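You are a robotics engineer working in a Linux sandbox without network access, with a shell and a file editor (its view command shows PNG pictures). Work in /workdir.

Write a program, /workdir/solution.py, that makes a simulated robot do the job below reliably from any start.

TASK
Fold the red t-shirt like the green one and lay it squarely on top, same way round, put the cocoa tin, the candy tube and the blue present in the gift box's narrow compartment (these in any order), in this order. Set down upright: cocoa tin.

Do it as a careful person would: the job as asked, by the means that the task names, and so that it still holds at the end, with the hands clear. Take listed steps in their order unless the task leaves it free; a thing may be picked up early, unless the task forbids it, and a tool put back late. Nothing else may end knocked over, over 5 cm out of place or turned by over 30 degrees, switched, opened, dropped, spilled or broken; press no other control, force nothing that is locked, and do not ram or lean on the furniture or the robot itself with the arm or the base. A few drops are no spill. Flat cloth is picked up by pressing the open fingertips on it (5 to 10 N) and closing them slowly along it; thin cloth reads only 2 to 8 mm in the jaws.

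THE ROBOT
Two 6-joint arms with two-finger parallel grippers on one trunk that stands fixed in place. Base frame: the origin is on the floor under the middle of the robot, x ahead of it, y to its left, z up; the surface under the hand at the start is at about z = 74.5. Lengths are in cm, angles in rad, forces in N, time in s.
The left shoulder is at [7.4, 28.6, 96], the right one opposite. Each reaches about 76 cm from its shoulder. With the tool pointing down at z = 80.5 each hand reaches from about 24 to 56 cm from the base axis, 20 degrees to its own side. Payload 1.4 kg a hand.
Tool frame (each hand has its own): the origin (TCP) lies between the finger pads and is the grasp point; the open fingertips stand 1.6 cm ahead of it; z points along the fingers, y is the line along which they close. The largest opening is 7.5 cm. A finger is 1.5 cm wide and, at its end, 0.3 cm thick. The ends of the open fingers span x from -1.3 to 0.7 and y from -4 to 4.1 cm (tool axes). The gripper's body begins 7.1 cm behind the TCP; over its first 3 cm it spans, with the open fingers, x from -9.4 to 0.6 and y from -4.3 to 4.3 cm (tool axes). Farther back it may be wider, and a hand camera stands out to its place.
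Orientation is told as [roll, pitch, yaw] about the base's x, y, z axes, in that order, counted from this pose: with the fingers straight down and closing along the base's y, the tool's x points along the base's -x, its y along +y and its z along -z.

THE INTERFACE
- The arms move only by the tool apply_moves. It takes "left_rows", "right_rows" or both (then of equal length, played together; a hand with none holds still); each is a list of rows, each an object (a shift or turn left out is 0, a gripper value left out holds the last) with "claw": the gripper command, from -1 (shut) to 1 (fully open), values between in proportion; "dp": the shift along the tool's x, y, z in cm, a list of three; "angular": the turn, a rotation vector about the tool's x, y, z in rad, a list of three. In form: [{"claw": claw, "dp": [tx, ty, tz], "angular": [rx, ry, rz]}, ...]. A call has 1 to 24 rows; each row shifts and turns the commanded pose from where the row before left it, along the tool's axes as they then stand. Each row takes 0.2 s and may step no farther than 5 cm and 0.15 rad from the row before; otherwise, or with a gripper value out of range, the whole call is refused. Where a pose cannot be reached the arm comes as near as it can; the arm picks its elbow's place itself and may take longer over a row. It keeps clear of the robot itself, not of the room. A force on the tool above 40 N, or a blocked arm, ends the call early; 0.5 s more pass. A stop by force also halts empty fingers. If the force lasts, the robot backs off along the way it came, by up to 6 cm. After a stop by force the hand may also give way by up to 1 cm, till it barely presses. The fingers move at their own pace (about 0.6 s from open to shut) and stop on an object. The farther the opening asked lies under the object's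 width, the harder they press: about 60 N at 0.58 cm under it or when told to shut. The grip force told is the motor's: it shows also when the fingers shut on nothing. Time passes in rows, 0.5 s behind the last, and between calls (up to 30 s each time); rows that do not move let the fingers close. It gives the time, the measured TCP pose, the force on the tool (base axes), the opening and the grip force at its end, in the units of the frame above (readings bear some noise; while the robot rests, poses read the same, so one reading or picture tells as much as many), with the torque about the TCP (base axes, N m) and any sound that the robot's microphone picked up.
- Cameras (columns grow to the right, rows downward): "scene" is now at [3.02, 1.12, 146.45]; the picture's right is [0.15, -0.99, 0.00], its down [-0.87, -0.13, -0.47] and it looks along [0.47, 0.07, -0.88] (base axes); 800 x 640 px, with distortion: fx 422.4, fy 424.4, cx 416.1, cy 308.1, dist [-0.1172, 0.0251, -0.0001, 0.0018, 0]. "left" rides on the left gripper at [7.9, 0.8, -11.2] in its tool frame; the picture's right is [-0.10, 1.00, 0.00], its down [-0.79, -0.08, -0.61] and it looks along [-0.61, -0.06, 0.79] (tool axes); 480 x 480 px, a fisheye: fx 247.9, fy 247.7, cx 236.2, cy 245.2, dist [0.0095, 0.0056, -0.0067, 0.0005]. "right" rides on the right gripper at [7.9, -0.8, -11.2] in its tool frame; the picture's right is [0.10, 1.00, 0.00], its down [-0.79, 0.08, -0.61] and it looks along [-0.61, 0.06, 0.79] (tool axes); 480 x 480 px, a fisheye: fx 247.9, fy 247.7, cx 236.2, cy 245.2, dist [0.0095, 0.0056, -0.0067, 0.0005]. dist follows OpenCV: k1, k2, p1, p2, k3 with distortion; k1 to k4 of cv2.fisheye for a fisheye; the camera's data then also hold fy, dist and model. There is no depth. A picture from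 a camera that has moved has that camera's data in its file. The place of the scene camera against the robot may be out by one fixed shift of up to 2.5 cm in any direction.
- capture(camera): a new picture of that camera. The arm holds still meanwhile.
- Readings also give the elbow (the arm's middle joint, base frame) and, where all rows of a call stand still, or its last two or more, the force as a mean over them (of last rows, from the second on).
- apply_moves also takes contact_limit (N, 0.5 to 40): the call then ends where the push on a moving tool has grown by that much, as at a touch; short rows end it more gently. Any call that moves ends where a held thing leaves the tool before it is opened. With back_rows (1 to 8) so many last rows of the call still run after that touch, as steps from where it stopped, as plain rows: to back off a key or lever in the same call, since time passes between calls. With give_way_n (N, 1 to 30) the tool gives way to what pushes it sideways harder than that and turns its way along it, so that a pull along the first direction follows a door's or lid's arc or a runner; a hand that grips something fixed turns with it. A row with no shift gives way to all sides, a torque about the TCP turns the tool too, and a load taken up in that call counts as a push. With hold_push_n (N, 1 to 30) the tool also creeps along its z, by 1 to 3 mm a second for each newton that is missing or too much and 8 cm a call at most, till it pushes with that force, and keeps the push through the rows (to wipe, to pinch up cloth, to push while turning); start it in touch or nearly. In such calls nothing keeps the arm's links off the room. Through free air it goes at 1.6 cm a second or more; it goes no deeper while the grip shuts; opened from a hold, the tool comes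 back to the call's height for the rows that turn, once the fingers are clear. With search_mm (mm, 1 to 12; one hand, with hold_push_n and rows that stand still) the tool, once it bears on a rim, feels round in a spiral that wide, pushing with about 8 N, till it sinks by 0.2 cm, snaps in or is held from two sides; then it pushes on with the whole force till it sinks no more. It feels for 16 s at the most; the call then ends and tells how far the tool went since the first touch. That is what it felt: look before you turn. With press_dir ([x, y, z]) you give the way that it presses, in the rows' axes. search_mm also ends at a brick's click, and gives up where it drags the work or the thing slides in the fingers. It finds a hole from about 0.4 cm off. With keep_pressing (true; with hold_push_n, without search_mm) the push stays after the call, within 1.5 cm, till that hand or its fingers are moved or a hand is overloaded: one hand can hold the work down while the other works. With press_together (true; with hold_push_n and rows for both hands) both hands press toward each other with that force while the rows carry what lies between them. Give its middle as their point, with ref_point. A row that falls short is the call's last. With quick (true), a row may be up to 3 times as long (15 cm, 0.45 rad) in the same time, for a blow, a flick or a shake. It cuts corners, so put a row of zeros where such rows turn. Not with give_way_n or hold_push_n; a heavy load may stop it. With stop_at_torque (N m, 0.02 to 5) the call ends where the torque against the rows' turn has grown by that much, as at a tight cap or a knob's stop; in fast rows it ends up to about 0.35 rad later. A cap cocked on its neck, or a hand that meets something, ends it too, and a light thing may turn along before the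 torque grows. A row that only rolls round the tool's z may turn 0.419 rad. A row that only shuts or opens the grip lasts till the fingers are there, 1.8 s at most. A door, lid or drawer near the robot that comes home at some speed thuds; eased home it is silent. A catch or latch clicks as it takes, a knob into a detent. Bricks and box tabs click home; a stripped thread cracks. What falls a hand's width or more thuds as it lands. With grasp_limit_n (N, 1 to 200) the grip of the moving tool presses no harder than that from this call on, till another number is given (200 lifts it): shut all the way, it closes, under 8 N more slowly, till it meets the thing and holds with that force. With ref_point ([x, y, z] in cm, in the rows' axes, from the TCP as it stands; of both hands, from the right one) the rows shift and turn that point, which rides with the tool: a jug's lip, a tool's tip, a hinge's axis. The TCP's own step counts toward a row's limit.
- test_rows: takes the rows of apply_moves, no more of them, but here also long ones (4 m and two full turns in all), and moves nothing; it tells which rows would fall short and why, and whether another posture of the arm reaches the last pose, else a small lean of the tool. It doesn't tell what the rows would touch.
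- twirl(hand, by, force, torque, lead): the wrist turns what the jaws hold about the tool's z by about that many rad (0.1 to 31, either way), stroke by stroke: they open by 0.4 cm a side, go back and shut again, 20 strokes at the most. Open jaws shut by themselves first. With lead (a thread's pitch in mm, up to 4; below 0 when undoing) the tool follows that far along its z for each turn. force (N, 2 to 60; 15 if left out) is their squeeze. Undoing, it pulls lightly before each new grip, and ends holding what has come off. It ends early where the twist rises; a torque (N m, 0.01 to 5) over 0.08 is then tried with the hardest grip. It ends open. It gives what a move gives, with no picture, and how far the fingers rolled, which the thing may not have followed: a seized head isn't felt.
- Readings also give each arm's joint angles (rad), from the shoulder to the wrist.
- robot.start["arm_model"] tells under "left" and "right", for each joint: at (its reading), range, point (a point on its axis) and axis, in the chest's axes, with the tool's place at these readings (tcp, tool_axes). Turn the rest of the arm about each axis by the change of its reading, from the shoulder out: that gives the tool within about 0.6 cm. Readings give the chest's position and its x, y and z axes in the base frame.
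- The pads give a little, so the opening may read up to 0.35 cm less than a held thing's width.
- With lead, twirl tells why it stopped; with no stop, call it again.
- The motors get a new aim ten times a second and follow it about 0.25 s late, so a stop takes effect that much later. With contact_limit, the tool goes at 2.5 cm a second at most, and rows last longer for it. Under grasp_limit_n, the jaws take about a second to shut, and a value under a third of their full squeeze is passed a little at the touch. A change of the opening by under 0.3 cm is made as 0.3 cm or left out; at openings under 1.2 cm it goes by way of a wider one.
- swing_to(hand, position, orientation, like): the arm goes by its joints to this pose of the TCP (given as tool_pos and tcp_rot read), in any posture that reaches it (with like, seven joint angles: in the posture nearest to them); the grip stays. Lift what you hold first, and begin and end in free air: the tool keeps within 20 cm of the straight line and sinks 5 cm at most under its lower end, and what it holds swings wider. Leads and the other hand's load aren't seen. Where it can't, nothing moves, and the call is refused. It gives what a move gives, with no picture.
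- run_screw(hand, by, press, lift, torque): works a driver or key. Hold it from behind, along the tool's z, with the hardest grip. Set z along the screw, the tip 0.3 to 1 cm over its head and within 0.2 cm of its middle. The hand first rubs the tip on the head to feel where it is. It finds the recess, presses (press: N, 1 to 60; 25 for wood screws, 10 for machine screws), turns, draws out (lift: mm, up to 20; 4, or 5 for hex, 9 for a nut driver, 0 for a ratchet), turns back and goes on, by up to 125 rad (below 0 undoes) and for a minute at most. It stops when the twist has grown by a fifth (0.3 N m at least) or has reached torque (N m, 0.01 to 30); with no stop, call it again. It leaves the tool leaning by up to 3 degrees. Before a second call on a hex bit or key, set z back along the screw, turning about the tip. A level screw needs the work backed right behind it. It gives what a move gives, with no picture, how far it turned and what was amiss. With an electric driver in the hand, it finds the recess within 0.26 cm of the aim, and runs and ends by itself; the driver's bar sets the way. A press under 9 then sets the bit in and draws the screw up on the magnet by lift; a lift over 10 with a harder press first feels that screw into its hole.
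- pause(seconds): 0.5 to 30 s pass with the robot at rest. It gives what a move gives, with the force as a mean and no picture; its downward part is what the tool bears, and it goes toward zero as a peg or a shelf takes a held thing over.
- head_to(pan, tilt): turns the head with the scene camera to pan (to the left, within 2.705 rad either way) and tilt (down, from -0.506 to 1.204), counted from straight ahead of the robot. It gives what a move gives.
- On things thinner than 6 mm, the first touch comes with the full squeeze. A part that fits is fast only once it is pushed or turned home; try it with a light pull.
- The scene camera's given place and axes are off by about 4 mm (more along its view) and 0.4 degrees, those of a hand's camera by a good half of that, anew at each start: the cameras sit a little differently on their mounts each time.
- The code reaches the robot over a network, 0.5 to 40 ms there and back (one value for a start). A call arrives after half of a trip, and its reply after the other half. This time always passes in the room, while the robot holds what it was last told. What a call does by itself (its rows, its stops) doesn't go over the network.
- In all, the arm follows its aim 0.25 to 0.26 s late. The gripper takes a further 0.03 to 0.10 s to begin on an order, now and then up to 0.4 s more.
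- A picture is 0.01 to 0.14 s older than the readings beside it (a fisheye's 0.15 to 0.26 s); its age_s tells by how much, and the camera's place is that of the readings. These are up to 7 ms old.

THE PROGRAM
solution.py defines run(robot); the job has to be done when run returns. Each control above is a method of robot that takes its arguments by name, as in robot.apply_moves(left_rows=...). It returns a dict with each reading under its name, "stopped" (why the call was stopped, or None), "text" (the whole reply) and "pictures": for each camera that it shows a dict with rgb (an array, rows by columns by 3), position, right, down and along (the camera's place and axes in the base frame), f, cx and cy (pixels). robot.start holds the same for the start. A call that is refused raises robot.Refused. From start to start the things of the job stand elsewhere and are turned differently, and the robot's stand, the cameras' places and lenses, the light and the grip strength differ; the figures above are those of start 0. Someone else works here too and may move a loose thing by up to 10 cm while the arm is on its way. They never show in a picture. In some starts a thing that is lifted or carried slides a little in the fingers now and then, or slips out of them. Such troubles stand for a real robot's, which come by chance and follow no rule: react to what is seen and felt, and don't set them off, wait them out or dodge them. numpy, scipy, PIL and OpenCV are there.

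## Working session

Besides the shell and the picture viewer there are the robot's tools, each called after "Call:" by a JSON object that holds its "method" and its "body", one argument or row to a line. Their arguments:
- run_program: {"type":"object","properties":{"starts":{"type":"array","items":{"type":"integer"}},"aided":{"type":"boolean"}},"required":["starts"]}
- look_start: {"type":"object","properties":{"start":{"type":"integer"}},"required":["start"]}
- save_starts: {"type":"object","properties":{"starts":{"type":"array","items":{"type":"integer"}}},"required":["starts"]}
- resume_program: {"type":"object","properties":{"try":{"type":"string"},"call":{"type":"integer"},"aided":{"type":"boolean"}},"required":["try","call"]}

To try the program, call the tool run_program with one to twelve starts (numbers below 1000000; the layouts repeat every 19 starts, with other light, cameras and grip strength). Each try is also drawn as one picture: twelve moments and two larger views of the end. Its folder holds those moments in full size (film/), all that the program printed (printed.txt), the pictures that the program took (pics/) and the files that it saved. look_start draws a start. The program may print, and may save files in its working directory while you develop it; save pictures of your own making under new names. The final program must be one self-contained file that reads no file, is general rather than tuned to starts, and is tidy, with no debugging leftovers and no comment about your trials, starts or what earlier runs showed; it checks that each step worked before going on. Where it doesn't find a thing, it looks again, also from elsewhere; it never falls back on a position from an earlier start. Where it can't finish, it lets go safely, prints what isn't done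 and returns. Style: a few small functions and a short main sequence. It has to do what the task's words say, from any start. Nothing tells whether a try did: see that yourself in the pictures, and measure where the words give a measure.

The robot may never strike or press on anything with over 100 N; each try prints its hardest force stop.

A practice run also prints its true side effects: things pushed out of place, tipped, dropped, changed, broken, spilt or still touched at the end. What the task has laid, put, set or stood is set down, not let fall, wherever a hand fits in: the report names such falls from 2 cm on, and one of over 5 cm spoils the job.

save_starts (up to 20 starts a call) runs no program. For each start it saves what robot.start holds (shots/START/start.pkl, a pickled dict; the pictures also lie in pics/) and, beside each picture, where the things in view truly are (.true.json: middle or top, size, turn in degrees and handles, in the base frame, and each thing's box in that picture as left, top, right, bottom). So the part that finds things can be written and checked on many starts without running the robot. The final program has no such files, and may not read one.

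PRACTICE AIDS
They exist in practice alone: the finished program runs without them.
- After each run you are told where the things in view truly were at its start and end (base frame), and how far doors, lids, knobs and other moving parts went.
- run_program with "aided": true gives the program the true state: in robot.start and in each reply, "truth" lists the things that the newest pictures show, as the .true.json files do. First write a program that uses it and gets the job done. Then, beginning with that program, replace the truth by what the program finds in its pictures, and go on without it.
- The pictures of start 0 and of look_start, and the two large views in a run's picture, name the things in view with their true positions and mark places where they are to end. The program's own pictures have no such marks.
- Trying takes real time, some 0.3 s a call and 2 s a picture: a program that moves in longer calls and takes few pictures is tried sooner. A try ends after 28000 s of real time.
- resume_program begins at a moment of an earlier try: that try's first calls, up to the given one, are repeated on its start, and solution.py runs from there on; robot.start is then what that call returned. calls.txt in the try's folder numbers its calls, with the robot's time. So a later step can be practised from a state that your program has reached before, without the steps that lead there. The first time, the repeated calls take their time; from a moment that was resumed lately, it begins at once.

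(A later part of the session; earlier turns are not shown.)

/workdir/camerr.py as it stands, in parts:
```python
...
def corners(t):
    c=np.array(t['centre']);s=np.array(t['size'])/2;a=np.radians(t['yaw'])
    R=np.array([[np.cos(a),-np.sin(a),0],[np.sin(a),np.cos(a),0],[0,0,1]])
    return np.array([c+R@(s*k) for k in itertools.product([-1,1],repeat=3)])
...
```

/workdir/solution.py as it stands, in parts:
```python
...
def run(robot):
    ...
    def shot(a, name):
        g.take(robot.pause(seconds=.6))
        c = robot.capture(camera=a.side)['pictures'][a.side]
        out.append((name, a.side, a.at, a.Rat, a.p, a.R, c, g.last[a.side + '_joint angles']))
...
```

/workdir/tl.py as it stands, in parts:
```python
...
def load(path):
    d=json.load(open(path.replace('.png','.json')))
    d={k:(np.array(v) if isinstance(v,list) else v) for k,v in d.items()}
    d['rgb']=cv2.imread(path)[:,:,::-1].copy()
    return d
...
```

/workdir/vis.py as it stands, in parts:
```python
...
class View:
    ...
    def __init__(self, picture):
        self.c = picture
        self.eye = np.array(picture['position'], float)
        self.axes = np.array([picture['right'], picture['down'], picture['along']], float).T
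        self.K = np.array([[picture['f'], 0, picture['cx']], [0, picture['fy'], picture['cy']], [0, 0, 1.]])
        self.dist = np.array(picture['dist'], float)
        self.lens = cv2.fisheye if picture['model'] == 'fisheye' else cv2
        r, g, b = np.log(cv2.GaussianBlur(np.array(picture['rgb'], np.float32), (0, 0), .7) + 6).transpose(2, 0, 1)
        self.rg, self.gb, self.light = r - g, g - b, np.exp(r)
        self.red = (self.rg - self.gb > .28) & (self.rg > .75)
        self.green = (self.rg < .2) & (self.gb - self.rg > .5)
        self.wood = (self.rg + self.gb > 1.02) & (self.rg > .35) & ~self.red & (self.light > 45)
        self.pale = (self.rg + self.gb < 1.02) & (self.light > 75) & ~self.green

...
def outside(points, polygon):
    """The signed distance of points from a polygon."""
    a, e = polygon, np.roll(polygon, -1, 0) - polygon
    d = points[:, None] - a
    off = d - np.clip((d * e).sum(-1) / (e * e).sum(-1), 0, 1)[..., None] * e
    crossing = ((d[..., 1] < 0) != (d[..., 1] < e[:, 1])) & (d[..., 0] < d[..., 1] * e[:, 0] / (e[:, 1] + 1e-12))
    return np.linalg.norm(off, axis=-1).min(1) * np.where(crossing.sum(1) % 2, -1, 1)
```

View /workdir/v/a.png

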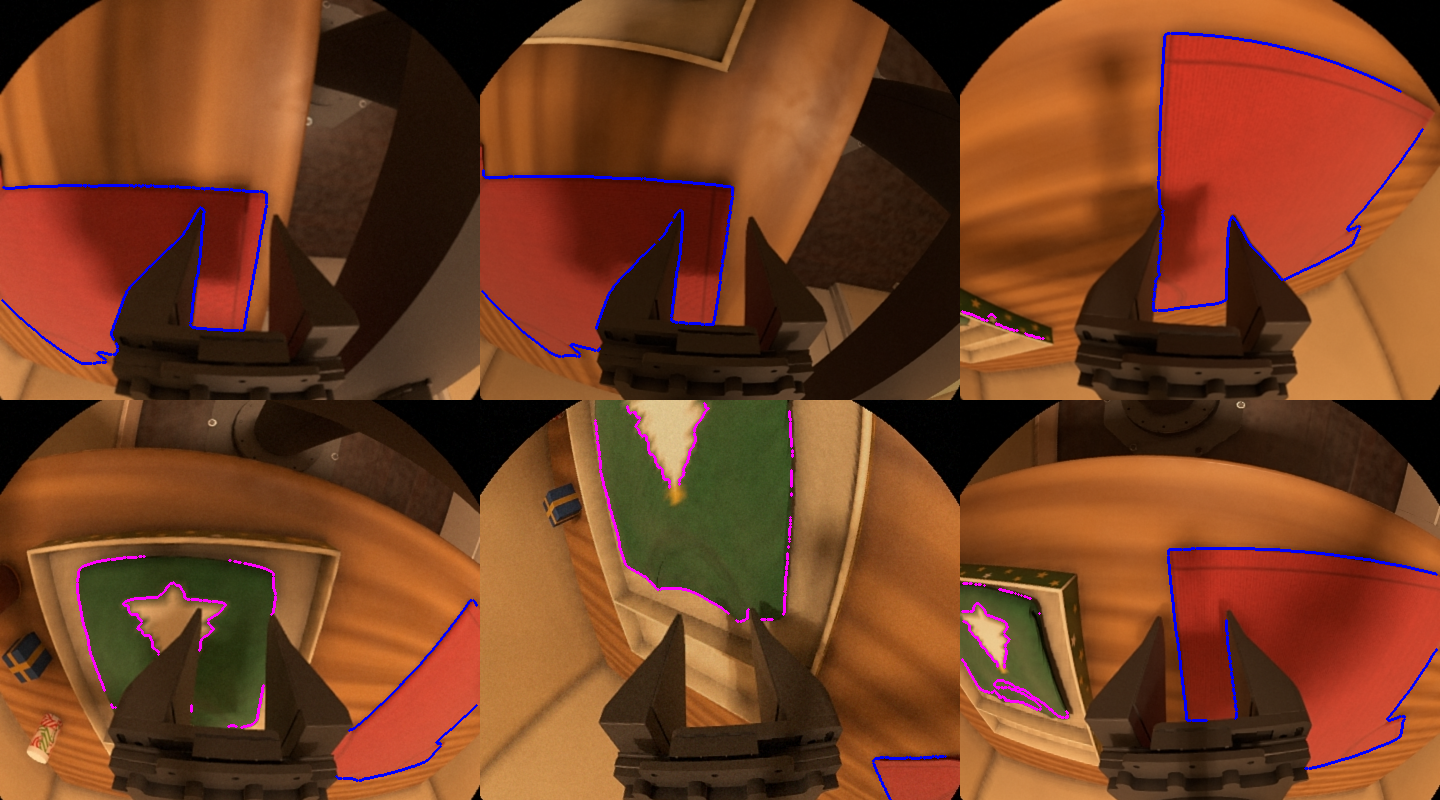

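```bash
cd /workdir
cat > p0_head.py <<'E'
"""Folds the red t-shirt onto the green one and packs three gifts into the box's narrow compartment.

Lengths are in cm and angles in rad. A hand's pose is the point between its fingertips and its
angles (yaw, tilt, roll). A thing's frame has u along it, away from the robot, and v to its left.
"""
import cv2
import numpy as np
from scipy.optimize import least_squares
from scipy.spatial.transform import Rotation

rad = np.radians
UP = np.array([0., 0., 1.])
TABLE, BOX_FLOOR, PILE_TOP, RIM = 74.5, 74.9, 77., 77.5


class Trouble(Exception):
    """A step did not work."""


def unit(angle):
    return np.array([np.cos(angle), np.sin(angle)])


def heading(v):
    return np.arctan2(v[1], v[0])


def xyz(xy, z):
    return np.array([xy[0], xy[1], z], float)


def turned(vector):
    return Rotation.from_rotvec(vector).as_matrix()


def between(R, S):
    return Rotation.from_matrix(R.T @ S).as_rotvec()


class Frame:
    """A place and heading on the table."""

    def __init__(self, origin, yaw):
        self.o, self.yaw = np.array(origin[:2], float), yaw
        self.u, self.v = unit(yaw), unit(yaw + np.pi / 2)

    def __call__(self, u, v, z=None):
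        p = self.o + u * self.u + v * self.v
        return p if z is None else xyz(p, z)

    def local(self, points):
        return (np.asarray(points)[..., :2] - self.o) @ np.c_[self.u, self.v]

    def world(self, points):
        return self.o + points @ np.array([self.u, self.v])

    def shifted(self, by):
        return Frame(self.o + by, self.yaw)

E
cat > p1_arm.py <<'E'

# ---------------------------------------------------------------- the arms

BASE = {'left': np.array([6., 30.]), 'right': np.array([6., -30.])}
DOWN = np.diag([-1., 1., -1.])
TIP = 1.6
STIFFNESS = 100 * np.array([80., 80, 80, 10, 10, 10])
PARK = {'left': ((22, 50, 98), rad([50, 0, 0])), 'right': ((29, -31, 111), rad([0, 32, 0]))}
# An arm as balls: link (0 hand, 1 wrist, 2 forearm, 3 upper arm), place in that link, radius.
BALLS = np.array([
    [0, 0, 0, 0, .5], [0, -3.6, 0, -3.8, 1.2], [0, -1.5, 5.6, -9, .4], [0, -1.5, -5.6, -9, .4],
    [0, -9, 4.8, -9, .5], [0, -9, -4.8, -9, .5], [0, -9.6, 0, -9.6, .8], [0, -4.6, 0, -11.3, 1.8],
    [0, 10, 0, -12.5, 1], [0, 5.4, 0, -12, 1], [0, -4.6, 0, -16.2, 3.6], [1, -7.1, 0, 0, 3.5],
    [1, 2.8, 0, 3, 1.5], [1, -.8, 0, -3.5, 4.3], [1, 0, 0, -6.6, 4.7], [2, -.5, 0, -4, 4.3],
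    [2, -1.5, 0, -10, 3.4], [2, -1, 0, -17, 3.2], [2, -1.5, 0, -22.5, 6], [3, 1, 0, -7, 4.5], [3, .5, 0, -16, 4.5]])
RADII = BALLS[:, 4]


def tool(angles):
    """The tool's axes: turned by yaw, the fingers tilted that way and rolled to its left."""
    return Rotation.from_euler('ZXY', [angles[0], angles[2], -angles[1]]).as_matrix() @ DOWN


def angles_of(R):
    yaw, roll, pitch = Rotation.from_matrix(R @ DOWN).as_euler('ZXY')
    return np.array([yaw, -pitch, roll])


def posture(side, p, R):
    """The joints' places and axes in this pose, and how far (rad) they stay from their ends."""
    wrist = p - 4.4 * R[:, 0] - (16.6 + TIP) * R[:, 2]
    out = xyz(unit(heading(wrist[:2] - BASE[side])), 0)
    across = np.array([-out[1], out[0], 0])
    lean = np.arctan2(R[:, 2] @ out, R[2, 2]) % (2 * np.pi)
    shoulder = xyz(BASE[side], 96) + 2 * out
    fourth = wrist - 7.4 * (np.sin(lean) * out + np.cos(lean) * UP)
    r, z = (fourth - shoulder) @ out, fourth[2] - 96
    c = (r * r + z * z - 26.4 ** 2 - 25.2 ** 2) / (2 * 26.4 * 25.2)
    bend = np.arccos(np.clip(c, -1, 1))
    upper = np.arctan2(r, z) - np.arctan2(25.2 * np.sin(bend), 26.4 + 25.2 * np.cos(bend))
    elbow = shoulder + 26.4 * (np.sin(upper) * out + np.cos(upper) * UP)
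    fifth = np.cos(lean) * out - np.sin(lean) * UP
    twist = np.arctan2(fifth @ R[:, 1], fifth @ R[:, 0])
    room = min(bend - .25 - max(c - 1, 0), 2.81 - bend, 1.536 - abs(lean - upper - bend - .24), 2.059 - abs(twist))
    return (np.array([shoulder - 2 * out, shoulder, elbow, fourth, wrist, wrist]),
            np.array([UP, across, across, across, fifth, R[:, 2]]), room)


def shape(side, p, R):
    """The middles of the arm's balls in this pose, and the joints' room."""
    places, axes, room = posture(side, p, R)
    origins, frames = [p - TIP * R[:, 2]], [R]
    for k in (4, 3, 2):
        z = places[k] - places[k - 1]
        z /= np.linalg.norm(z)
        origins.append(places[k])
        frames.append(np.c_[np.cross(axes[1], z), axes[1], z])
    link = BALLS[:, 0].astype(int)
    return np.array(origins)[link] + np.einsum('kij,kj->ki', np.array(frames)[link], BALLS[:, 1:4]), room


def pushing(side, p, R, force):
    """The pose to command so that the soft arm, held at p and R, pushes with that force."""
    places, axes, _ = posture(side, p, R)
    levers = np.cross(axes, p - places)
    give = levers @ force / STIFFNESS
    return p + give @ levers, turned(give @ axes) @ R


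class Arm:
    """One arm: p, R and gap are what it was told; at, axes, width and force are what it reads."""

    def __init__(self, side, reply):
        self.side = side
        self.read(reply)
        self.p, self.R, self.gap = self.at, self.axes, self.width

    def read(self, reply):
        self.axes = Rotation.from_euler('xyz', reply[self.side + '_tcp_rot']).as_matrix() @ DOWN
        self.at = np.array(reply[self.side + '_tool_pos']) + TIP * self.axes[:, 2]
        self.width, self.force = reply[self.side + '_width'], np.array(reply[self.side + '_force'])

    def row(self, p, R, gap):
        shift = self.R.T @ (p - TIP * R[:, 2] - self.p + TIP * self.R[:, 2])
        turn = between(self.R, R)
        self.p, self.R, self.gap = p, R, gap
        return {'dp': shift.tolist(), 'angular': turn.tolist(), 'claw': float(np.clip(gap / 3.75 - 1, -1, 1))}

    @property
    def angles(self):
        return angles_of(self.R)


class Rig:
    """Both arms, moved within their reach and clear of each other, the table and the wall."""

    def __init__(self, robot):
        self.robot = robot
        self.L, self.R = self.arms = Arm('left', robot.start), Arm('right', robot.start)
        self.wall = -44.

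    def read(self, reply):
        for arm in self.arms:
            arm.read(reply)
        return reply

    def lacks(self, poses, floor):
        """What (cm) the poses {arm: (point, axes)} lack of a safe distance from every limit."""
        lack, shapes = [], []
        for arm in self.arms:
            balls, room = shape(arm.side, *poses.get(arm, (arm.p, arm.R)))
            shapes.append(balls)
            if arm in poses:
                x, y, z = balls.T
                platform = np.hypot(np.maximum(x - 16, 0), np.maximum(z - 86, 0)) - RADII
                foot = np.hypot(np.linalg.norm(balls[:, :2] - BASE[arm.side], axis=1), np.maximum(z - 99, 0)) - RADII
                lack += [20 * (.12 - room), 1.2 - platform.min(), 8 - foot[:15].min(),
                         floor + 2 - (z - RADII)[2:].min(), self.wall - (y - RADII)[2:].min()]
        gaps = np.linalg.norm(shapes[0][:, None] - shapes[1], axis=-1) - RADII - RADII[:, None]
        return np.maximum(np.r_[lack, 2.5 - gaps.min(1)], 0)

    def orient(self, wishes, floor=TABLE, weights=(1, 1, 1), before=None):
        """The poses nearest to the wishes {arm: (point, angles)} that the arms can take together."""
        wish = np.concatenate([angles for _, angles in wishes.values()])
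        weights = np.tile(weights, len(wishes))

        def poses(x):
            return {arm: (np.array(p, float), x[3 * i:3 * i + 3]) for i, (arm, (p, _)) in enumerate(wishes.items())}

        def cost(x):
            lack = self.lacks({arm: (p, tool(angles)) for arm, (p, angles) in poses(x).items()}, floor)
            return np.r_[weights * (x - wish), 2 * lack, 0 if before is None else 1.5 * (x - wish - before)]

        first = wish if before is None else wish + before
        return poses(least_squares(cost, first, ftol=1e-3, xtol=1e-3).x)

    def send(self, plan, **options):
        """Plays the rows {arm: [(point, axes, gap), ...]}."""
        for k in range(0, len(next(iter(plan.values()))), 24):
            rows = {arm.side + '_rows': [arm.row(*pose) for pose in poses[k:k + 24]] for arm, poses in plan.items()}
            reply = self.read(self.robot.apply_moves(**rows, **options))
            short = [f'{key}: {text}' for key, text in reply.items() if 'out of reach' in key]
            if reply['stopped'] or short:
                for arm in plan:
                    arm.p, arm.R = arm.at, arm.axes
                raise Trouble(reply['stopped'] or short[0])

    def move(self, ways, step=3., rows=1, **options):
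        """Straight moves through {arm: [(point, axes, gap), ...]}; what is None or left out stays."""
        plan = {arm: [(arm.p, arm.R, arm.gap)] for arm in ways}
        for goals in zip(*ways.values()):
            legs = {}
            for arm, goal in zip(ways, goals):
                p, R, gap = plan[arm][-1]
                q, S, wide = (old if new is None else new for old, new in zip((p, R, gap), goal + (None, None)))
                legs[arm] = p, q - p, R, between(R, S), gap, wide - gap
            n = int(np.ceil(max(max(np.linalg.norm(leg[1]) / step, np.linalg.norm(leg[3]) / .13, rows,
                                    (np.linalg.norm(leg[1]) + TIP * np.linalg.norm(leg[3])) / 4.9)
                                for leg in legs.values())))
            for arm, (p, shift, R, turn, gap, widen) in legs.items():
                plan[arm] += [(p + shift * t, R @ turned(turn * t), gap + widen * t) for t in np.arange(1, n + 1) / n]
        self.send({arm: poses[1:] for arm, poses in plan.items()}, **options)

    def travel(self, *stops, step=4.4, floor=TABLE, weights=(1, 1, 1), gap=None):
        """Moves through stops {arm: (point, angles)}, leaning the hands on the way as they need."""
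        now = {arm: (arm.p, arm.angles) for arm in stops[0]}
        ways = {arm: [] for arm in now}
        for stop in stops:
            goal = self.orient(stop, floor, weights)
            n = int(np.ceil(max(max(np.linalg.norm(goal[arm][0] - now[arm][0]) / step,
                                    np.linalg.norm(goal[arm][1] - now[arm][1]) / .125, 1) for arm in now)))
            lean = np.zeros(3 * len(now))
            for t in np.arange(1, n + 1) / n:
                wishes = {arm: tuple(a + (b - a) * t for a, b in zip(now[arm], goal[arm])) for arm in now}
                poses = self.orient(wishes, floor, before=lean) if t < 1 else goal
                lean = np.concatenate([poses[arm][1] - wishes[arm][1] for arm in now])
                for arm, (p, angles) in poses.items():
                    ways[arm].append((p, tool(angles), gap))
            now = goal
        self.move(ways, step=step * 1.01)

    def settle(self, goals, tries=2):
        """Shifts the commands until the readings are at the goals {arm: point}."""
        for _ in range(tries):
            off = {arm: np.clip(goal - arm.at, -2, 2) for arm, goal in goals.items()}
            if max(np.linalg.norm(o) for o in off.values()) < .3:
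                break
            self.move({arm: [(arm.p + .8 * o,)] for arm, o in off.items()}, rows=2)

    def jaws(self, arms, gap, **options):
        self.move({arm: [(None, None, gap)] for arm in arms}, rows=2, **options)

    def park(self, *arms):
        """Lifts the hands and takes them out of the scene camera's view."""
        for arm in sorted(arms or self.arms, key=lambda arm: arm.side, reverse=True):
            if np.linalg.norm(arm.p - PARK[arm.side][0]) > 3:
                self.travel({arm: (xyz(arm.p, max(arm.p[2], 88)), arm.angles)}, {arm: PARK[arm.side]})

E
cat > p2_see.py <<'E'

# ---------------------------------------------------------------- seeing

def mirrored(half):
    half = np.array(half, float)
    return np.vstack([half, half[::-1] * [1, -1]])


SHIRT = mirrored([(0, 16.65), (26.2, 16.65), (25, 20.5), (34, 26), (41.1, 14.3), (44.1, 6.8), (45.1, 5.4), (43.6, 2.4)])
PILE = mirrored([(-11.5, 3), (-10.7, 8.1), (1, 8.7), (8.5, 8.9), (9.6, 6), (10.5, 4.9), (9.3, 2.2)])
BOX = mirrored([(-18, 12.5), (18, 12.5)])


def opened(mask, size=3):
    return cv2.morphologyEx(mask.astype(np.uint8), cv2.MORPH_OPEN, np.ones((size, size))) > 0


def grown(mask, size):
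    return cv2.dilate(mask.astype(np.uint8), np.ones((size, size))) > 0


def largest(mask):
    n, labels, stats, _ = cv2.connectedComponentsWithStats(opened(mask).astype(np.uint8))
    return labels == 1 + stats[1:, 4].argmax() if n > 1 else labels > 0


def hit(eye, rays, z):
    """Where the rays meet the level z."""
    return eye[:2] + rays[:, :2] * ((z - eye[2]) / np.minimum(rays[:, 2], -1e-3))[:, None]


def outside(points, polygon):
    """The signed distance of points from a polygon."""
    edges = np.roll(polygon, -1, 0) - polygon
    d = points[:, None] - polygon
    off = d - np.clip((d * edges).sum(-1) / ((edges * edges).sum(-1) + 1e-9), 0, 1)[..., None] * edges
    crossing = ((d[..., 1] < 0) != (d[..., 1] < edges[:, 1])) & (d[..., 0] < d[..., 1] * edges[:, 0] / (edges[:, 1] + 1e-9))
    return np.linalg.norm(off, axis=-1).min(1) * np.where(crossing.sum(1) % 2, -1, 1)


def thinned(rows, count=150):
    return rows[::max(1, len(rows) // count)]


def robust_fit(misses, first, spreads, scales=(2, .8, .3)):
    """The values near 'first' (by their spreads) that make most misses small, and the share that is."""
    x = first = np.array(first, float)
    for scale in scales:
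        def cost(x):
            m = misses(x)
            return np.r_[np.sign(m) * np.sqrt(np.log1p((m / scale) ** 2) * 60 / len(m)), (x - first) / spreads]
        x = least_squares(cost, x, x_scale=spreads, ftol=1e-4).x
    return x, np.mean(np.abs(misses(x)) < .6)


class View:
    """A picture, its camera, and where it shows which colours."""

    def __init__(self, picture, shift=0.):
        self.eye = np.array(picture['position'], float) + shift
        self.axes = np.array([picture['right'], picture['down'], picture['along']], float).T
        self.K = np.array([[picture['f'], 0, picture['cx']], [0, picture['fy'], picture['cy']], [0, 0, 1.]])
        self.dist = np.array(picture['dist'], float)
        self.lens = cv2.fisheye if picture['model'] == 'fisheye' else cv2
        r, g, b = np.log(cv2.GaussianBlur(np.array(picture['rgb'], np.float32), (0, 0), .7) + 6).transpose(2, 0, 1)
        self.rg, self.gb, self.light = r - g, g - b, np.exp(r)
        self.red = (self.rg - self.gb > .28) & (self.rg > .75)
        self.green = (self.rg < .2) & (self.gb - self.rg > .5)
        self.wood = (self.rg + self.gb > 1.02) & (self.rg > .35) & (self.light > 50) & ~self.red
        self.pale = (self.rg + self.gb < 1.02) & (self.light > 75) & ~self.green
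        self.free = np.pad(np.ones(np.subtract(r.shape, 6), bool), 3)

    def hide_hand(self, arm):
        """Leaves out the hand that carries this camera, and the lens's dark corners."""
        tips = self.pixels([arm.at + arm.axes @ [0, s * (arm.width / 2 + .8), .6] for s in (-1, 1)])
        rows, cols = np.indices(self.free.shape)
        below = rows - tips[:, 1].min() + 4
        flare = np.minimum(below, 110)
        self.free &= (below < 0) | (cols < tips[0, 0] - flare) | (cols > tips[1, 0] + flare)
        self.free &= np.hypot(cols - self.K[0, 2], rows - self.K[1, 2]) < 255
        return self

    def rays(self, pixels):
        if not len(pixels):
            return np.zeros((0, 3))
        xy = self.lens.undistortPoints(np.array(pixels, float).reshape(-1, 1, 2), self.K, self.dist)[:, 0]
        return np.c_[xy, np.ones(len(xy))] @ self.axes.T

    def pixels(self, points):
        local = (np.reshape(points, (-1, 1, 3)) - self.eye) @ self.axes
        return self.lens.projectPoints(local, np.zeros(3), np.zeros(3), self.K, self.dist)[0][:, 0]

    def border(self, mask, beside=None):
        """The rays to the outer border of a mask; with 'beside', only where that colour adjoins."""
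        contours = cv2.findContours(mask.astype(np.uint8), cv2.RETR_EXTERNAL, cv2.CHAIN_APPROX_NONE)[0]
        px = np.vstack([np.zeros((0, 2), int)] + [c[:, 0] for c in contours if len(c) > 40])
        valid = self.free if beside is None else self.free & grown(opened(beside), 5)
        px = px[valid[px[:, 1], px[:, 0]]]
        inward = np.dstack(np.gradient(cv2.GaussianBlur(mask.astype(np.float32), (0, 0), 1.5))[::-1])[px[:, 1], px[:, 0]]
        return self.rays(px - .5 * inward / (np.linalg.norm(inward, axis=1, keepdims=True) + 1e-6))

    def outline(self, mask, z, beside=None):
        return hit(self.eye, self.border(mask, beside), z)


def place(points, polygon, guess=None):
    """The frame in which the polygon fits these points best, and the share of them that it fits."""
    if len(points) < 40:
        return None, 0.
    points = thinned(points)
    middle = polygon.mean(0)
    guesses = [guess] if guess else [Frame(points.mean(0) - Frame((0, 0), a)(*middle), a) for a in rad([-25, 0, 25])]

    def frame(x):
        return Frame(x[:2] - Frame((0, 0), x[2])(*middle), x[2])

    fits = [robust_fit(lambda x: outside(frame(x).local(points), polygon), [*g(*middle), g.yaw], [8, 8, .4]) for g in guesses]
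    x, share = max(fits, key=lambda fit: fit[1])
    return frame(x), share


class Eyes:
    """The cameras. The scene camera's place is corrected by what the pictures show."""

    def __init__(self, rig):
        self.rig, self.shift = rig, np.zeros(3)

    def picture(self, camera):
        self.rig.read(self.rig.robot.pause(seconds=.5))
        return self.rig.robot.capture(camera=camera)['pictures'][camera]

    def scene(self):
        return View(self.picture('scene'), self.shift)

    def hand(self, arm):
        return View(self.picture(arm.side)).hide_hand(arm)

    def level(self, view, outlines):
        """Corrects the scene camera's height so that outlines (rays, frame, polygon, z) have their true size."""
        def misses(x):
            return np.concatenate([
                outside(Frame(frame.o + x[3 * i + 1:3 * i + 3], frame.yaw + x[3 * i + 3]).local(
                    hit(view.eye + x[0] * UP, thinned(rays), z)), polygon)
                for i, (rays, frame, polygon, z) in enumerate(outlines)])
        x, _ = robust_fit(misses, np.zeros(1 + 3 * len(outlines)), [3] + [5, 5, .2] * len(outlines), (.8, .3))
        self.shift[2] += x[0]
        view.eye[2] += x[0]

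    def offset(self, arm, polygon, z, doubt=1.5):
        """How far the red cloth's outline lies from this polygon, seen from the hand and at its fingertips."""
        view = self.hand(arm)
        rays = view.border(opened(view.red), view.wood)
        points = hit(view.eye, rays, z)
        rays = thinned(rays[(np.linalg.norm(points - arm.at[:2], axis=1) < 20) & (np.abs(outside(points, polygon)) < 2 + 2 * doubt)])
        if len(rays) < 30:
            return None
        weights = np.minimum(1, 2 * (rays[:, 2] / np.linalg.norm(rays, axis=1)) ** 2)

        def misses(x):
            turn = turned(x[3:])
            eye = arm.at + x[:3] + turn @ (view.eye - arm.at)
            return weights * outside(hit(eye, rays @ turn.T, z), polygon)

        x, share = robust_fit(misses, np.zeros(6), [doubt, doubt, .5, .05, .05, .04 * doubt])
        say('offset', arm.side, (-x[:3]).round(1), np.degrees(x[3:]).round(), round(share, 2), len(rays))
        return -x[:2] if share > .5 else None


def find_box(view, guess=None):
    pile = largest(view.green | view.red & grown(largest(view.green), 1))
    inside = largest((view.pale | view.green) & grown(pile, 161))
    rays = view.border(inside, view.wood | view.green)
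    return place(hit(view.eye, rays, RIM), BOX, guess) + (rays,)

E
cat > dev.py <<'E'

def say(*a):
    with open('log.txt', 'a') as f:
        print(*a, file=f)

_read = Rig.read
def _r(self, reply):
    self.last = reply
    return _read(self, reply)
Rig.read = _r

def log(rig, name, arms=None):
    say('%-7s t=%.0f' % (name, rig.last['t']), ' | '.join('%s %s d%s a%s F%s w %.2f' % (
        a.side[0], a.at.round(1), (a.p - a.at).round(1), np.degrees(angles_of(a.axes)).round(), a.force.round(0), a.width) for a in arms or rig.arms))

def truth(r, name):
    return next((t for t in r.get('truth', []) if t['name'].startswith(name)), None)

def shirt_frame(r):
    c = np.array(truth(r, 'red')['own_corners'])[:, :2]
    return Frame((c[0] + c[1]) / 2, heading(c[1] - c[0]) - np.pi / 2)

def true_frame(r, name):
    b = truth(r, name)
    return Frame(b['centre'], rad(b['yaw'] + 90))

def fr(F):
    return '(%.1f %.1f %.0f°)' % (*F.o, np.degrees(F.yaw))

def snap(rig, *cams):
    rig.robot.pause(seconds=.5)
    for c in cams:
        r = rig.robot.capture(camera=c)
    return r

def tell(rig, F, name=''):
    t = truth(rig.last, 'red') or truth(rig.robot.pause(seconds=.5), 'red')
    if t:
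        say('TRUE', name, 'corners', F.local(np.array(t['corners'])).round(1).tolist(), 'own', F.local(np.array(t['own_corners'])).round(1).tolist(), 'neck', F.local(np.array(t['neck'])).round(1), 'top', t['top_z'])

E
cat > p3_cloth.py <<'E'

# ---------------------------------------------------------------- the shirt

CLOTH = TABLE + .3
HEM_GRIP = 14.8


def survey(rig, eyes):
    rig.park()
    rig.robot.head_to(pan=.15, tilt=1.05)
    view = eyes.scene()
    red = view.border(largest(view.red), view.wood)
    shirt, _ = place(hit(view.eye, red, CLOTH), SHIRT)
    box, _, rim = find_box(view)
    eyes.level(view, [(red, shirt, SHIRT, CLOTH), (rim, box, BOX, RIM)])
    shirt, a = place(hit(view.eye, red, CLOTH), SHIRT, shirt)
    box, b, _ = find_box(view, box)
    pile, c = place(view.outline(largest(view.green), PILE_TOP - .5), PILE, box.shifted(-4.9 * box.u))
    say('survey', fr(shirt), fr(box), fr(pile), np.round([a, b, c], 2), eyes.shift.round(1))
    return shirt, box, pile


def pinch(rig, spots, gap, z=CLOTH, force=7):
    """Presses the open fingertips on the spots {arm: xy}, shuts them and lifts a little."""
    axes = {arm: arm.R for arm in spots}
    rig.move({arm: [(arm.p + xyz(spot, z + 1.5) - arm.at, None, gap)] for arm, spot in spots.items()}, step=1.5)
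    rig.settle({arm: xyz(spot, z + 1.5) for arm, spot in spots.items()})
    rig.move({arm: [(xyz(arm.p, z - .3),), pushing(arm.side, xyz(arm.p, z), arm.R, -force * UP)] for arm in spots}, step=.7)
    log(rig, 'down', spots); say('   off', [(arm.at[:2] - spot).round(1) for arm, spot in spots.items()])
    rig.jaws(spots, 0.)
    log(rig, 'shut', spots)
    rig.move({arm: [(xyz(spot, z + 3.5), axes[arm])] for arm, spot in spots.items()}, step=1.5)
    say('   widths', [arm.width for arm in spots])
    return [arm for arm in spots if arm.width < .07]


def half_fold(rig, eyes, shirt, box, bite=2.2):
    L, R = rig.arms
    across = {L: HEM_GRIP, R: -HEM_GRIP}
    gap = bite + 1.2

    def hands(frame, u, height, roll=0.):
        return {arm: (frame(u, v, TABLE + height), [frame.yaw + np.pi / 2, 0, rad(roll)]) for arm, v in across.items()}

    rig.travel({L: hands(shirt, 2, 14)[L], R: ((27, -12, 97), rad([40, 20, 0]))}, gap=gap)
    rig.travel(hands(shirt, 1.5, 12), hands(shirt, bite - gap / 2, 4.5, -3), weights=(1, .5, 2))
    offsets = {arm: eyes.offset(arm, shirt.world(SHIRT), CLOTH, 2) for arm in across}
    shift = np.mean(list(offsets.values()), 0)
    eyes.shift[:2] += shift
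    shirt, box = shirt.shifted(shift), box.shifted(shift)
    say('shirt', fr(shirt))
    if pinch(rig, {arm: shirt(bite - gap / 2, v) + offsets[arm] - shift for arm, v in across.items()}, gap):
        raise Trouble('missed the hem')
    snap(rig, 'left', 'right')
    near = max(29, shirt.world(SHIRT)[:, 0].min() - 1)
    clear = max(box(u, 12.5)[1] for u in (-12, 0)) + 29.5
    upper = Frame((near - 21, np.clip(shirt(28, 0)[1], clear, max(clear, 28))), 0.)
    say('aim', fr(upper))
    rig.travel(hands(shirt, 1, 6), hands(upper, 17, 14), hands(upper, 15.8, 23), hands(upper, 22, 19), hands(upper, 31, 12), hands(upper, 37, 6.5), step=2.5)
    log(rig, 'over')
    offsets = {arm: eyes.offset(arm, upper.world(SHIRT), CLOTH, 3) for arm in across}
    left, right = (upper(37, v) + offsets[arm] for arm, v in across.items())
    yaw = heading(left - right) - np.pi / 2
    upper = Frame((left + right) / 2 - 37 * unit(yaw), yaw)
    say('upper', fr(upper))
    end = hands(upper, 41 - bite * .6, 1.5, 10)
    rig.travel(end, step=1.5)
    rig.settle({arm: p for arm, (p, _) in end.items()})
    log(rig, 'there'); snap(rig, 'left', 'right')
    rig.jaws(across, 3.)
    low = {arm: arm.p[2] - arm.at[2] + TABLE + .9 for arm in across}
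    rig.travel({arm: (xyz(arm.p[:2] + 1.5 * upper.u, low[arm]), arm.angles) for arm in across},
               {arm: (xyz(arm.p[:2] + 4.5 * upper.u, low[arm]), arm.angles) for arm in across}, step=1.)
    log(rig, 'wiped')
    rig.travel({arm: (arm.p + 7 * UP, arm.angles) for arm in across})
    snap(rig, 'left', 'right')
    rig.park()
    return upper, shift


def find_upper(eyes, guess, z=CLOTH):
    view = eyes.scene()
    cloth = largest(view.red)
    points = view.outline(cloth, CLOTH, view.wood)
    u, v = guess.local(points).T
    upper, share = place(points[(u > 27) & (np.abs(outside(guess.local(points), SHIRT)) < 3)], SHIRT, guess)
    outline = view.outline(cloth, z)
    say('found upper', fr(upper), round(share, 2))
    tell(eyes.rig, upper)
    return upper, outline


def side_fold(rig, eyes, upper, outline, bite=2.4):
    L = rig.L
    gap = bite + 1.2
    cuff = Frame(upper(30.5, -23.85), upper.yaw - rad(30))
    spot = cuff(0, bite - gap / 2)

    def hand(u, v, height, yaw, roll):
        return {L: (upper(u, v, TABLE + height), [upper.yaw + rad(yaw), 0, rad(roll)])}

    rig.travel({L: (xyz(spot, 88), [cuff.yaw, 0, 0])}, {L: (xyz(spot, TABLE + 4.5), [cuff.yaw, 0, rad(3)])}, gap=gap, weights=(1, .5, 2))
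    spot = spot + eyes.offset(L, thinned(outline), CLOTH)
    if pinch(rig, {L: spot}, gap):
        raise Trouble('missed the sleeve')
    rig.travel(hand(31, -21, 6, -15, 10), hand(31, -16, 10, 0, 5), hand(31, -9.4, 11.5, 0, 0), hand(31, -3, 8, 5, -15), hand(31, 1, 2.5, 15, -35), step=2)
    rig.settle({L: upper(31, 1, TABLE + 2.5)})
    log(rig, 'there', [L]); snap(rig, 'left')
    rig.jaws([L], 2.5)
    rig.move({L: [(L.p + xyz(upper.v * 3, .3),), (L.p + xyz(upper.v * 4, 8),)]}, step=1.5)
    rig.park()


def lay(rig, eyes, upper, outline, pile, land=-3.5, hinge=-9., end=5.5):
    L, R = rig.arms
    u, v = upper.local(outline).T
    near = np.median(u[(u < u.min() + 2.5) & (np.abs(v) < 7)])
    side = (v < -4) & (u > near + 2) & (u < 39)
    slope, start = np.polyfit(u[side], v[side], 1)
    edge = Frame(upper(near, start + slope * near), upper.yaw + np.arctan(slope))
    length = 44.2 - near
    say('near %.1f edge v %.1f..%.1f' % (near, start + slope * near, start + slope * 42))
    along = {L: 39 - near, R: 2.3}

    def hands(frame, u, v, z, roll=0.):
        return {arm: (frame(u + a, v, z), [frame.yaw, 0, rad(roll)]) for arm, a in along.items()}

    def over(v, height, roll=0.):
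        return hands(pile, -length / 2 + .2, v, PILE_TOP + height, roll)

    hover = rig.orient(hands(edge, 0, .3, TABLE + 5, 5), weights=(1.4, 1, 2.2))
    rig.travel({L: (hover[L][0] + 6 * UP, hover[L][1]), R: ((28, -8, 92), rad([10, 10, 0]))}, gap=6.)
    rig.travel({L: hover[L], R: (hover[R][0] - xyz(edge.u + 4 * edge.v, -2), hover[R][1])}, hover)
    spots = {arm: edge(a, .3) + eyes.offset(arm, thinned(outline), TABLE + 1.5) for arm, a in along.items()}
    if pinch(rig, spots, 6., TABLE + .5):
        raise Trouble('missed the edge')
    free = dict(weights=(1, 1, .5))
    rig.travel(hands(edge, 0, 1, 90), hands(edge, 0, -6, 106), over(land + 1, 33), step=2.5, **free)
    log(rig, 'over')
    rig.travel(over(land, 30), over(hinge, 17), step=1.5, floor=RIM, **free)
    log(rig, 'hinge'); snap(rig, 'scene')
    rig.travel(over(-3, 13, -10), over(end - 3, 7.5, -25), over(end, 3, -30), step=1.5, floor=RIM)
    rig.settle({arm: p for arm, (p, _) in over(end, 3).items()})
    log(rig, 'laid'); snap(rig, 'left', 'right')
    rig.jaws(along, 3.)
    rig.move({arm: [(arm.p + xyz(pile.v * 2.5, 1.5),), (arm.p + xyz(pile.v * 3, 6),)] for arm in along}, step=1.5)
    rig.park()

E
cat > main1.py <<'E'

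def run(robot):
    rig = Rig(robot)
    eyes = Eyes(rig)
    G = true_frame(robot.start, 'folded green')
    say('true', fr(shirt_frame(robot.start)), fr(true_frame(robot.start, 'flat gift')), fr(G))
    try:
        shirt, box, pile = survey(rig, eyes)
        upper, shift = half_fold(rig, eyes, shirt, box)
        pile = pile.shifted(shift); say('pile', fr(pile))
        upper, outline = find_upper(eyes, upper)
        side_fold(rig, eyes, upper, outline)
        upper, outline = find_upper(eyes, upper, TABLE + 1.5)
        lay(rig, eyes, upper, outline, pile)
        eyes.scene(); rig.read(robot.pause(seconds=.5))
        tell(rig, G, 'END')
    except Trouble as e:
        log(rig, 'TROUBLE'); say(e); snap(rig, 'scene', 'left', 'right')
E
touch p4_items.py; cat > build.sh <<'E'
#!/bin/sh
cd /workdir; cat p0_head.py p1_arm.py p2_see.py p3_cloth.py p4_items.py dev.py ${1:-main1.py} > solution.py
E
chmod +x build.sh; ./build.sh
cat > fake.py <<'E'
# dry run of solution.py against an ideal robot with truth in place of vision; reports the worst lack of clearance
import sys,pickle,json,glob,os,numpy as np
exec(open('/workdir/solution.py').read())
class Fake:
    class Refused(Exception): pass
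    def __init__(s,n):
        s.start=pickle.load(open(f'/workdir/shots/{n}/start.pkl','rb'))
        s.start['truth']=json.load(open(f'/workdir/shots/{n}/pics/000_scene.true.json'))['things']
        s.r=dict(s.start); s.rig=Rig(s); s.worst=[]
    def apply_moves(s,**k):
        n=max(len(k.get(x+'_rows',[])) for x in ('left','right')); w=(0,)
        for i in range(n):
          for side in ('left','right'):
            for row in k.get(side+'_rows',[])[i:i+1]:
                R=Rotation.from_euler('xyz',s.r[side+'_tcp_rot']).as_matrix()@DOWN
                assert np.linalg.norm(row['dp'])<=5 and np.linalg.norm(row['angular'])<=.15,row
                s.r[side+'_tool_pos']=np.array(s.r[side+'_tool_pos'])+R@row['dp']
                s.r[side+'_tcp_rot']=Rotation.from_matrix(R@turned(row['angular'])@DOWN).as_euler('xyz')
                s.r[side+'_width']=max((row['claw']+1)*3.75,.3)
          s.rig.read(s.r); l=s.rig.lacks({a:(a.at,a.axes) for a in s.rig.arms},70)
          if l.max()>w[0]: w=(round(l.max(),1),(['reach','plat','foot','floor','wall']*2+['arms']*30)[l.argmax()]+'LR '[min(l.argmax()//5,2)],'row',i,s.rig.L.at.round(),s.rig.R.at.round())
        if w[0]>1.1:
            f=sys._getframe()
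            while f.f_code.co_name in ('apply_moves','send','move','travel','settle','jaws'): f=f.f_back
            s.worst.append(f'{f.f_code.co_name}:{f.f_lineno} '+' '.join(map(str,w)))
        s.r['t']+=.5+.2*n
        return dict(s.r)
    def capture(s,camera): return dict(s.start)
    def __getattr__(s,n): return lambda **k: dict(s.r)
def survey(rig,eyes):
    rig.park(); r=rig.robot.start
    return shirt_frame(r),true_frame(r,'flat gift'),true_frame(r,'folded green')
Eyes.offset=lambda *a,**k: np.zeros(2)
def find_upper(eyes,g,z=0):
    P=np.array([(21.5,-9.4),(44,-9.4),(44,16),(21.5,16)]); t=np.linspace(0,1,40)[:,None]
    return g,g.world(np.vstack([a+(b-a)*t for a,b in zip(P,np.roll(P,-1,0))]))
os.chdir('/tmp')
for n in sys.argv[1:]:
    f=Fake(int(n)); run(f); print(n,'t=%.0f'%f.r['t'],*f.worst,sep='\n   ',flush=True)
E
nproc; time python fake.py 0 10 13 16 18
```

```text
2
0
   t=81
   pinch:459 1.6 platR row 1 [23. 47. 75.] [22. 18. 75.]
   pinch:461 1.6 platR row 0 [22. 47. 74.] [22. 17. 72.]
   pinch:463 1.6 platR row 0 [22. 47. 75.] [22. 17. 73.]
   pinch:459 3.1 arms  row 8 [46. 19. 73.] [31. 17. 72.]
   pinch:461 3.1 arms  row 1 [46. 19. 73.] [31. 17. 72.]
   pinch:463 2.7 arms  row 0 [46. 19. 74.] [31. 17. 73.]
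   lay:569 24.6 reachR row 16 [ 47.  13. 106.] [ 32.  13. 106.]
   lay:573 2.2 arms  row 11 [ 49. -12.  85.] [ 34. -12.  85.]
10
   t=82
   pinch:459 1.6 platR row 0 [23. 46. 76.] [22. 16. 76.]
   pinch:461 1.6 platR row 0 [22. 46. 74.] [21. 15. 72.]
   pinch:463 1.6 platR row 0 [23. 46. 75.] [22. 16. 74.]
   lay:564 2.2 arms  row 8 [47. 23. 80.] [32. 22. 80.]
   pinch:459 3.0 arms  row 10 [47. 23. 73.] [31. 20. 71.]
   pinch:461 3.0 arms  row 0 [47. 23. 73.] [31. 20. 71.]
   pinch:463 2.6 arms  row 0 [47. 23. 74.] [31. 20. 72.]
   lay:569 29.4 reachR row 19 [ 47.  16. 106.] [ 32.  16. 106.]
   lay:571 1.8 arms  row 12 [ 36. -19.  95.] [ 21. -19.  95.]
   lay:573 1.3 arms  row 1 [ 36. -17.  92.] [ 21. -17.  92.]
13
   t=84
   lay:564 2.6 arms  row 9 [47. 26. 80.] [32. 25. 80.]
   pinch:459 3.0 arms  row 11 [47. 26. 73.] [31. 23. 70.]
   pinch:461 3.0 arms  row 0 [47. 26. 73.] [31. 23. 70.]
   pinch:463 2.6 arms  row 0 [47. 26. 74.] [31. 23. 71.]
   lay:569 33.6 reachR row 19 [ 47.  20. 106.] [ 32.  20. 106.]
   lay:573 1.6 arms  row 11 [46. -5. 85.] [31. -5. 85.]
   lay:577 8.0 reachR row 5 [46.  1. 86.] [31.  2. 86.]
   park:256 3.4 reachR row 0 [46.  1. 86.] [31.  2. 87.]
16
   t=93
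   pinch:459 2.6 arms  row 7 [46. 14. 73.] [31. 12. 72.]
   pinch:461 2.6 arms  row 0 [46. 14. 73.] [31. 12. 72.]
   pinch:463 2.2 arms  row 0 [47. 14. 74.] [31. 12. 73.]
   lay:569 21.9 reachL row 13 [ 47.   8. 106.] [ 32.   8. 106.]
   lay:573 6.7 arms  row 12 [ 55. -20.  85.] [ 40. -16.  85.]
   lay:573 2.7 arms  row 0 [ 55. -17.  80.] [ 41. -13.  80.]
18
   t=81
   pinch:459 2.4 arms  row 7 [48. 14. 73.] [33. 12. 72.]
   pinch:461 2.4 arms  row 1 [48. 14. 73.] [33. 12. 72.]
   pinch:463 2.1 arms  row 0 [48. 14. 74.] [33. 12. 73.]
   lay:569 24.4 reachL row 12 [ 49.   7. 106.] [ 33.   7. 106.]
real	0m24.627s
user	0m23.296s
sys	0m0.240s
```

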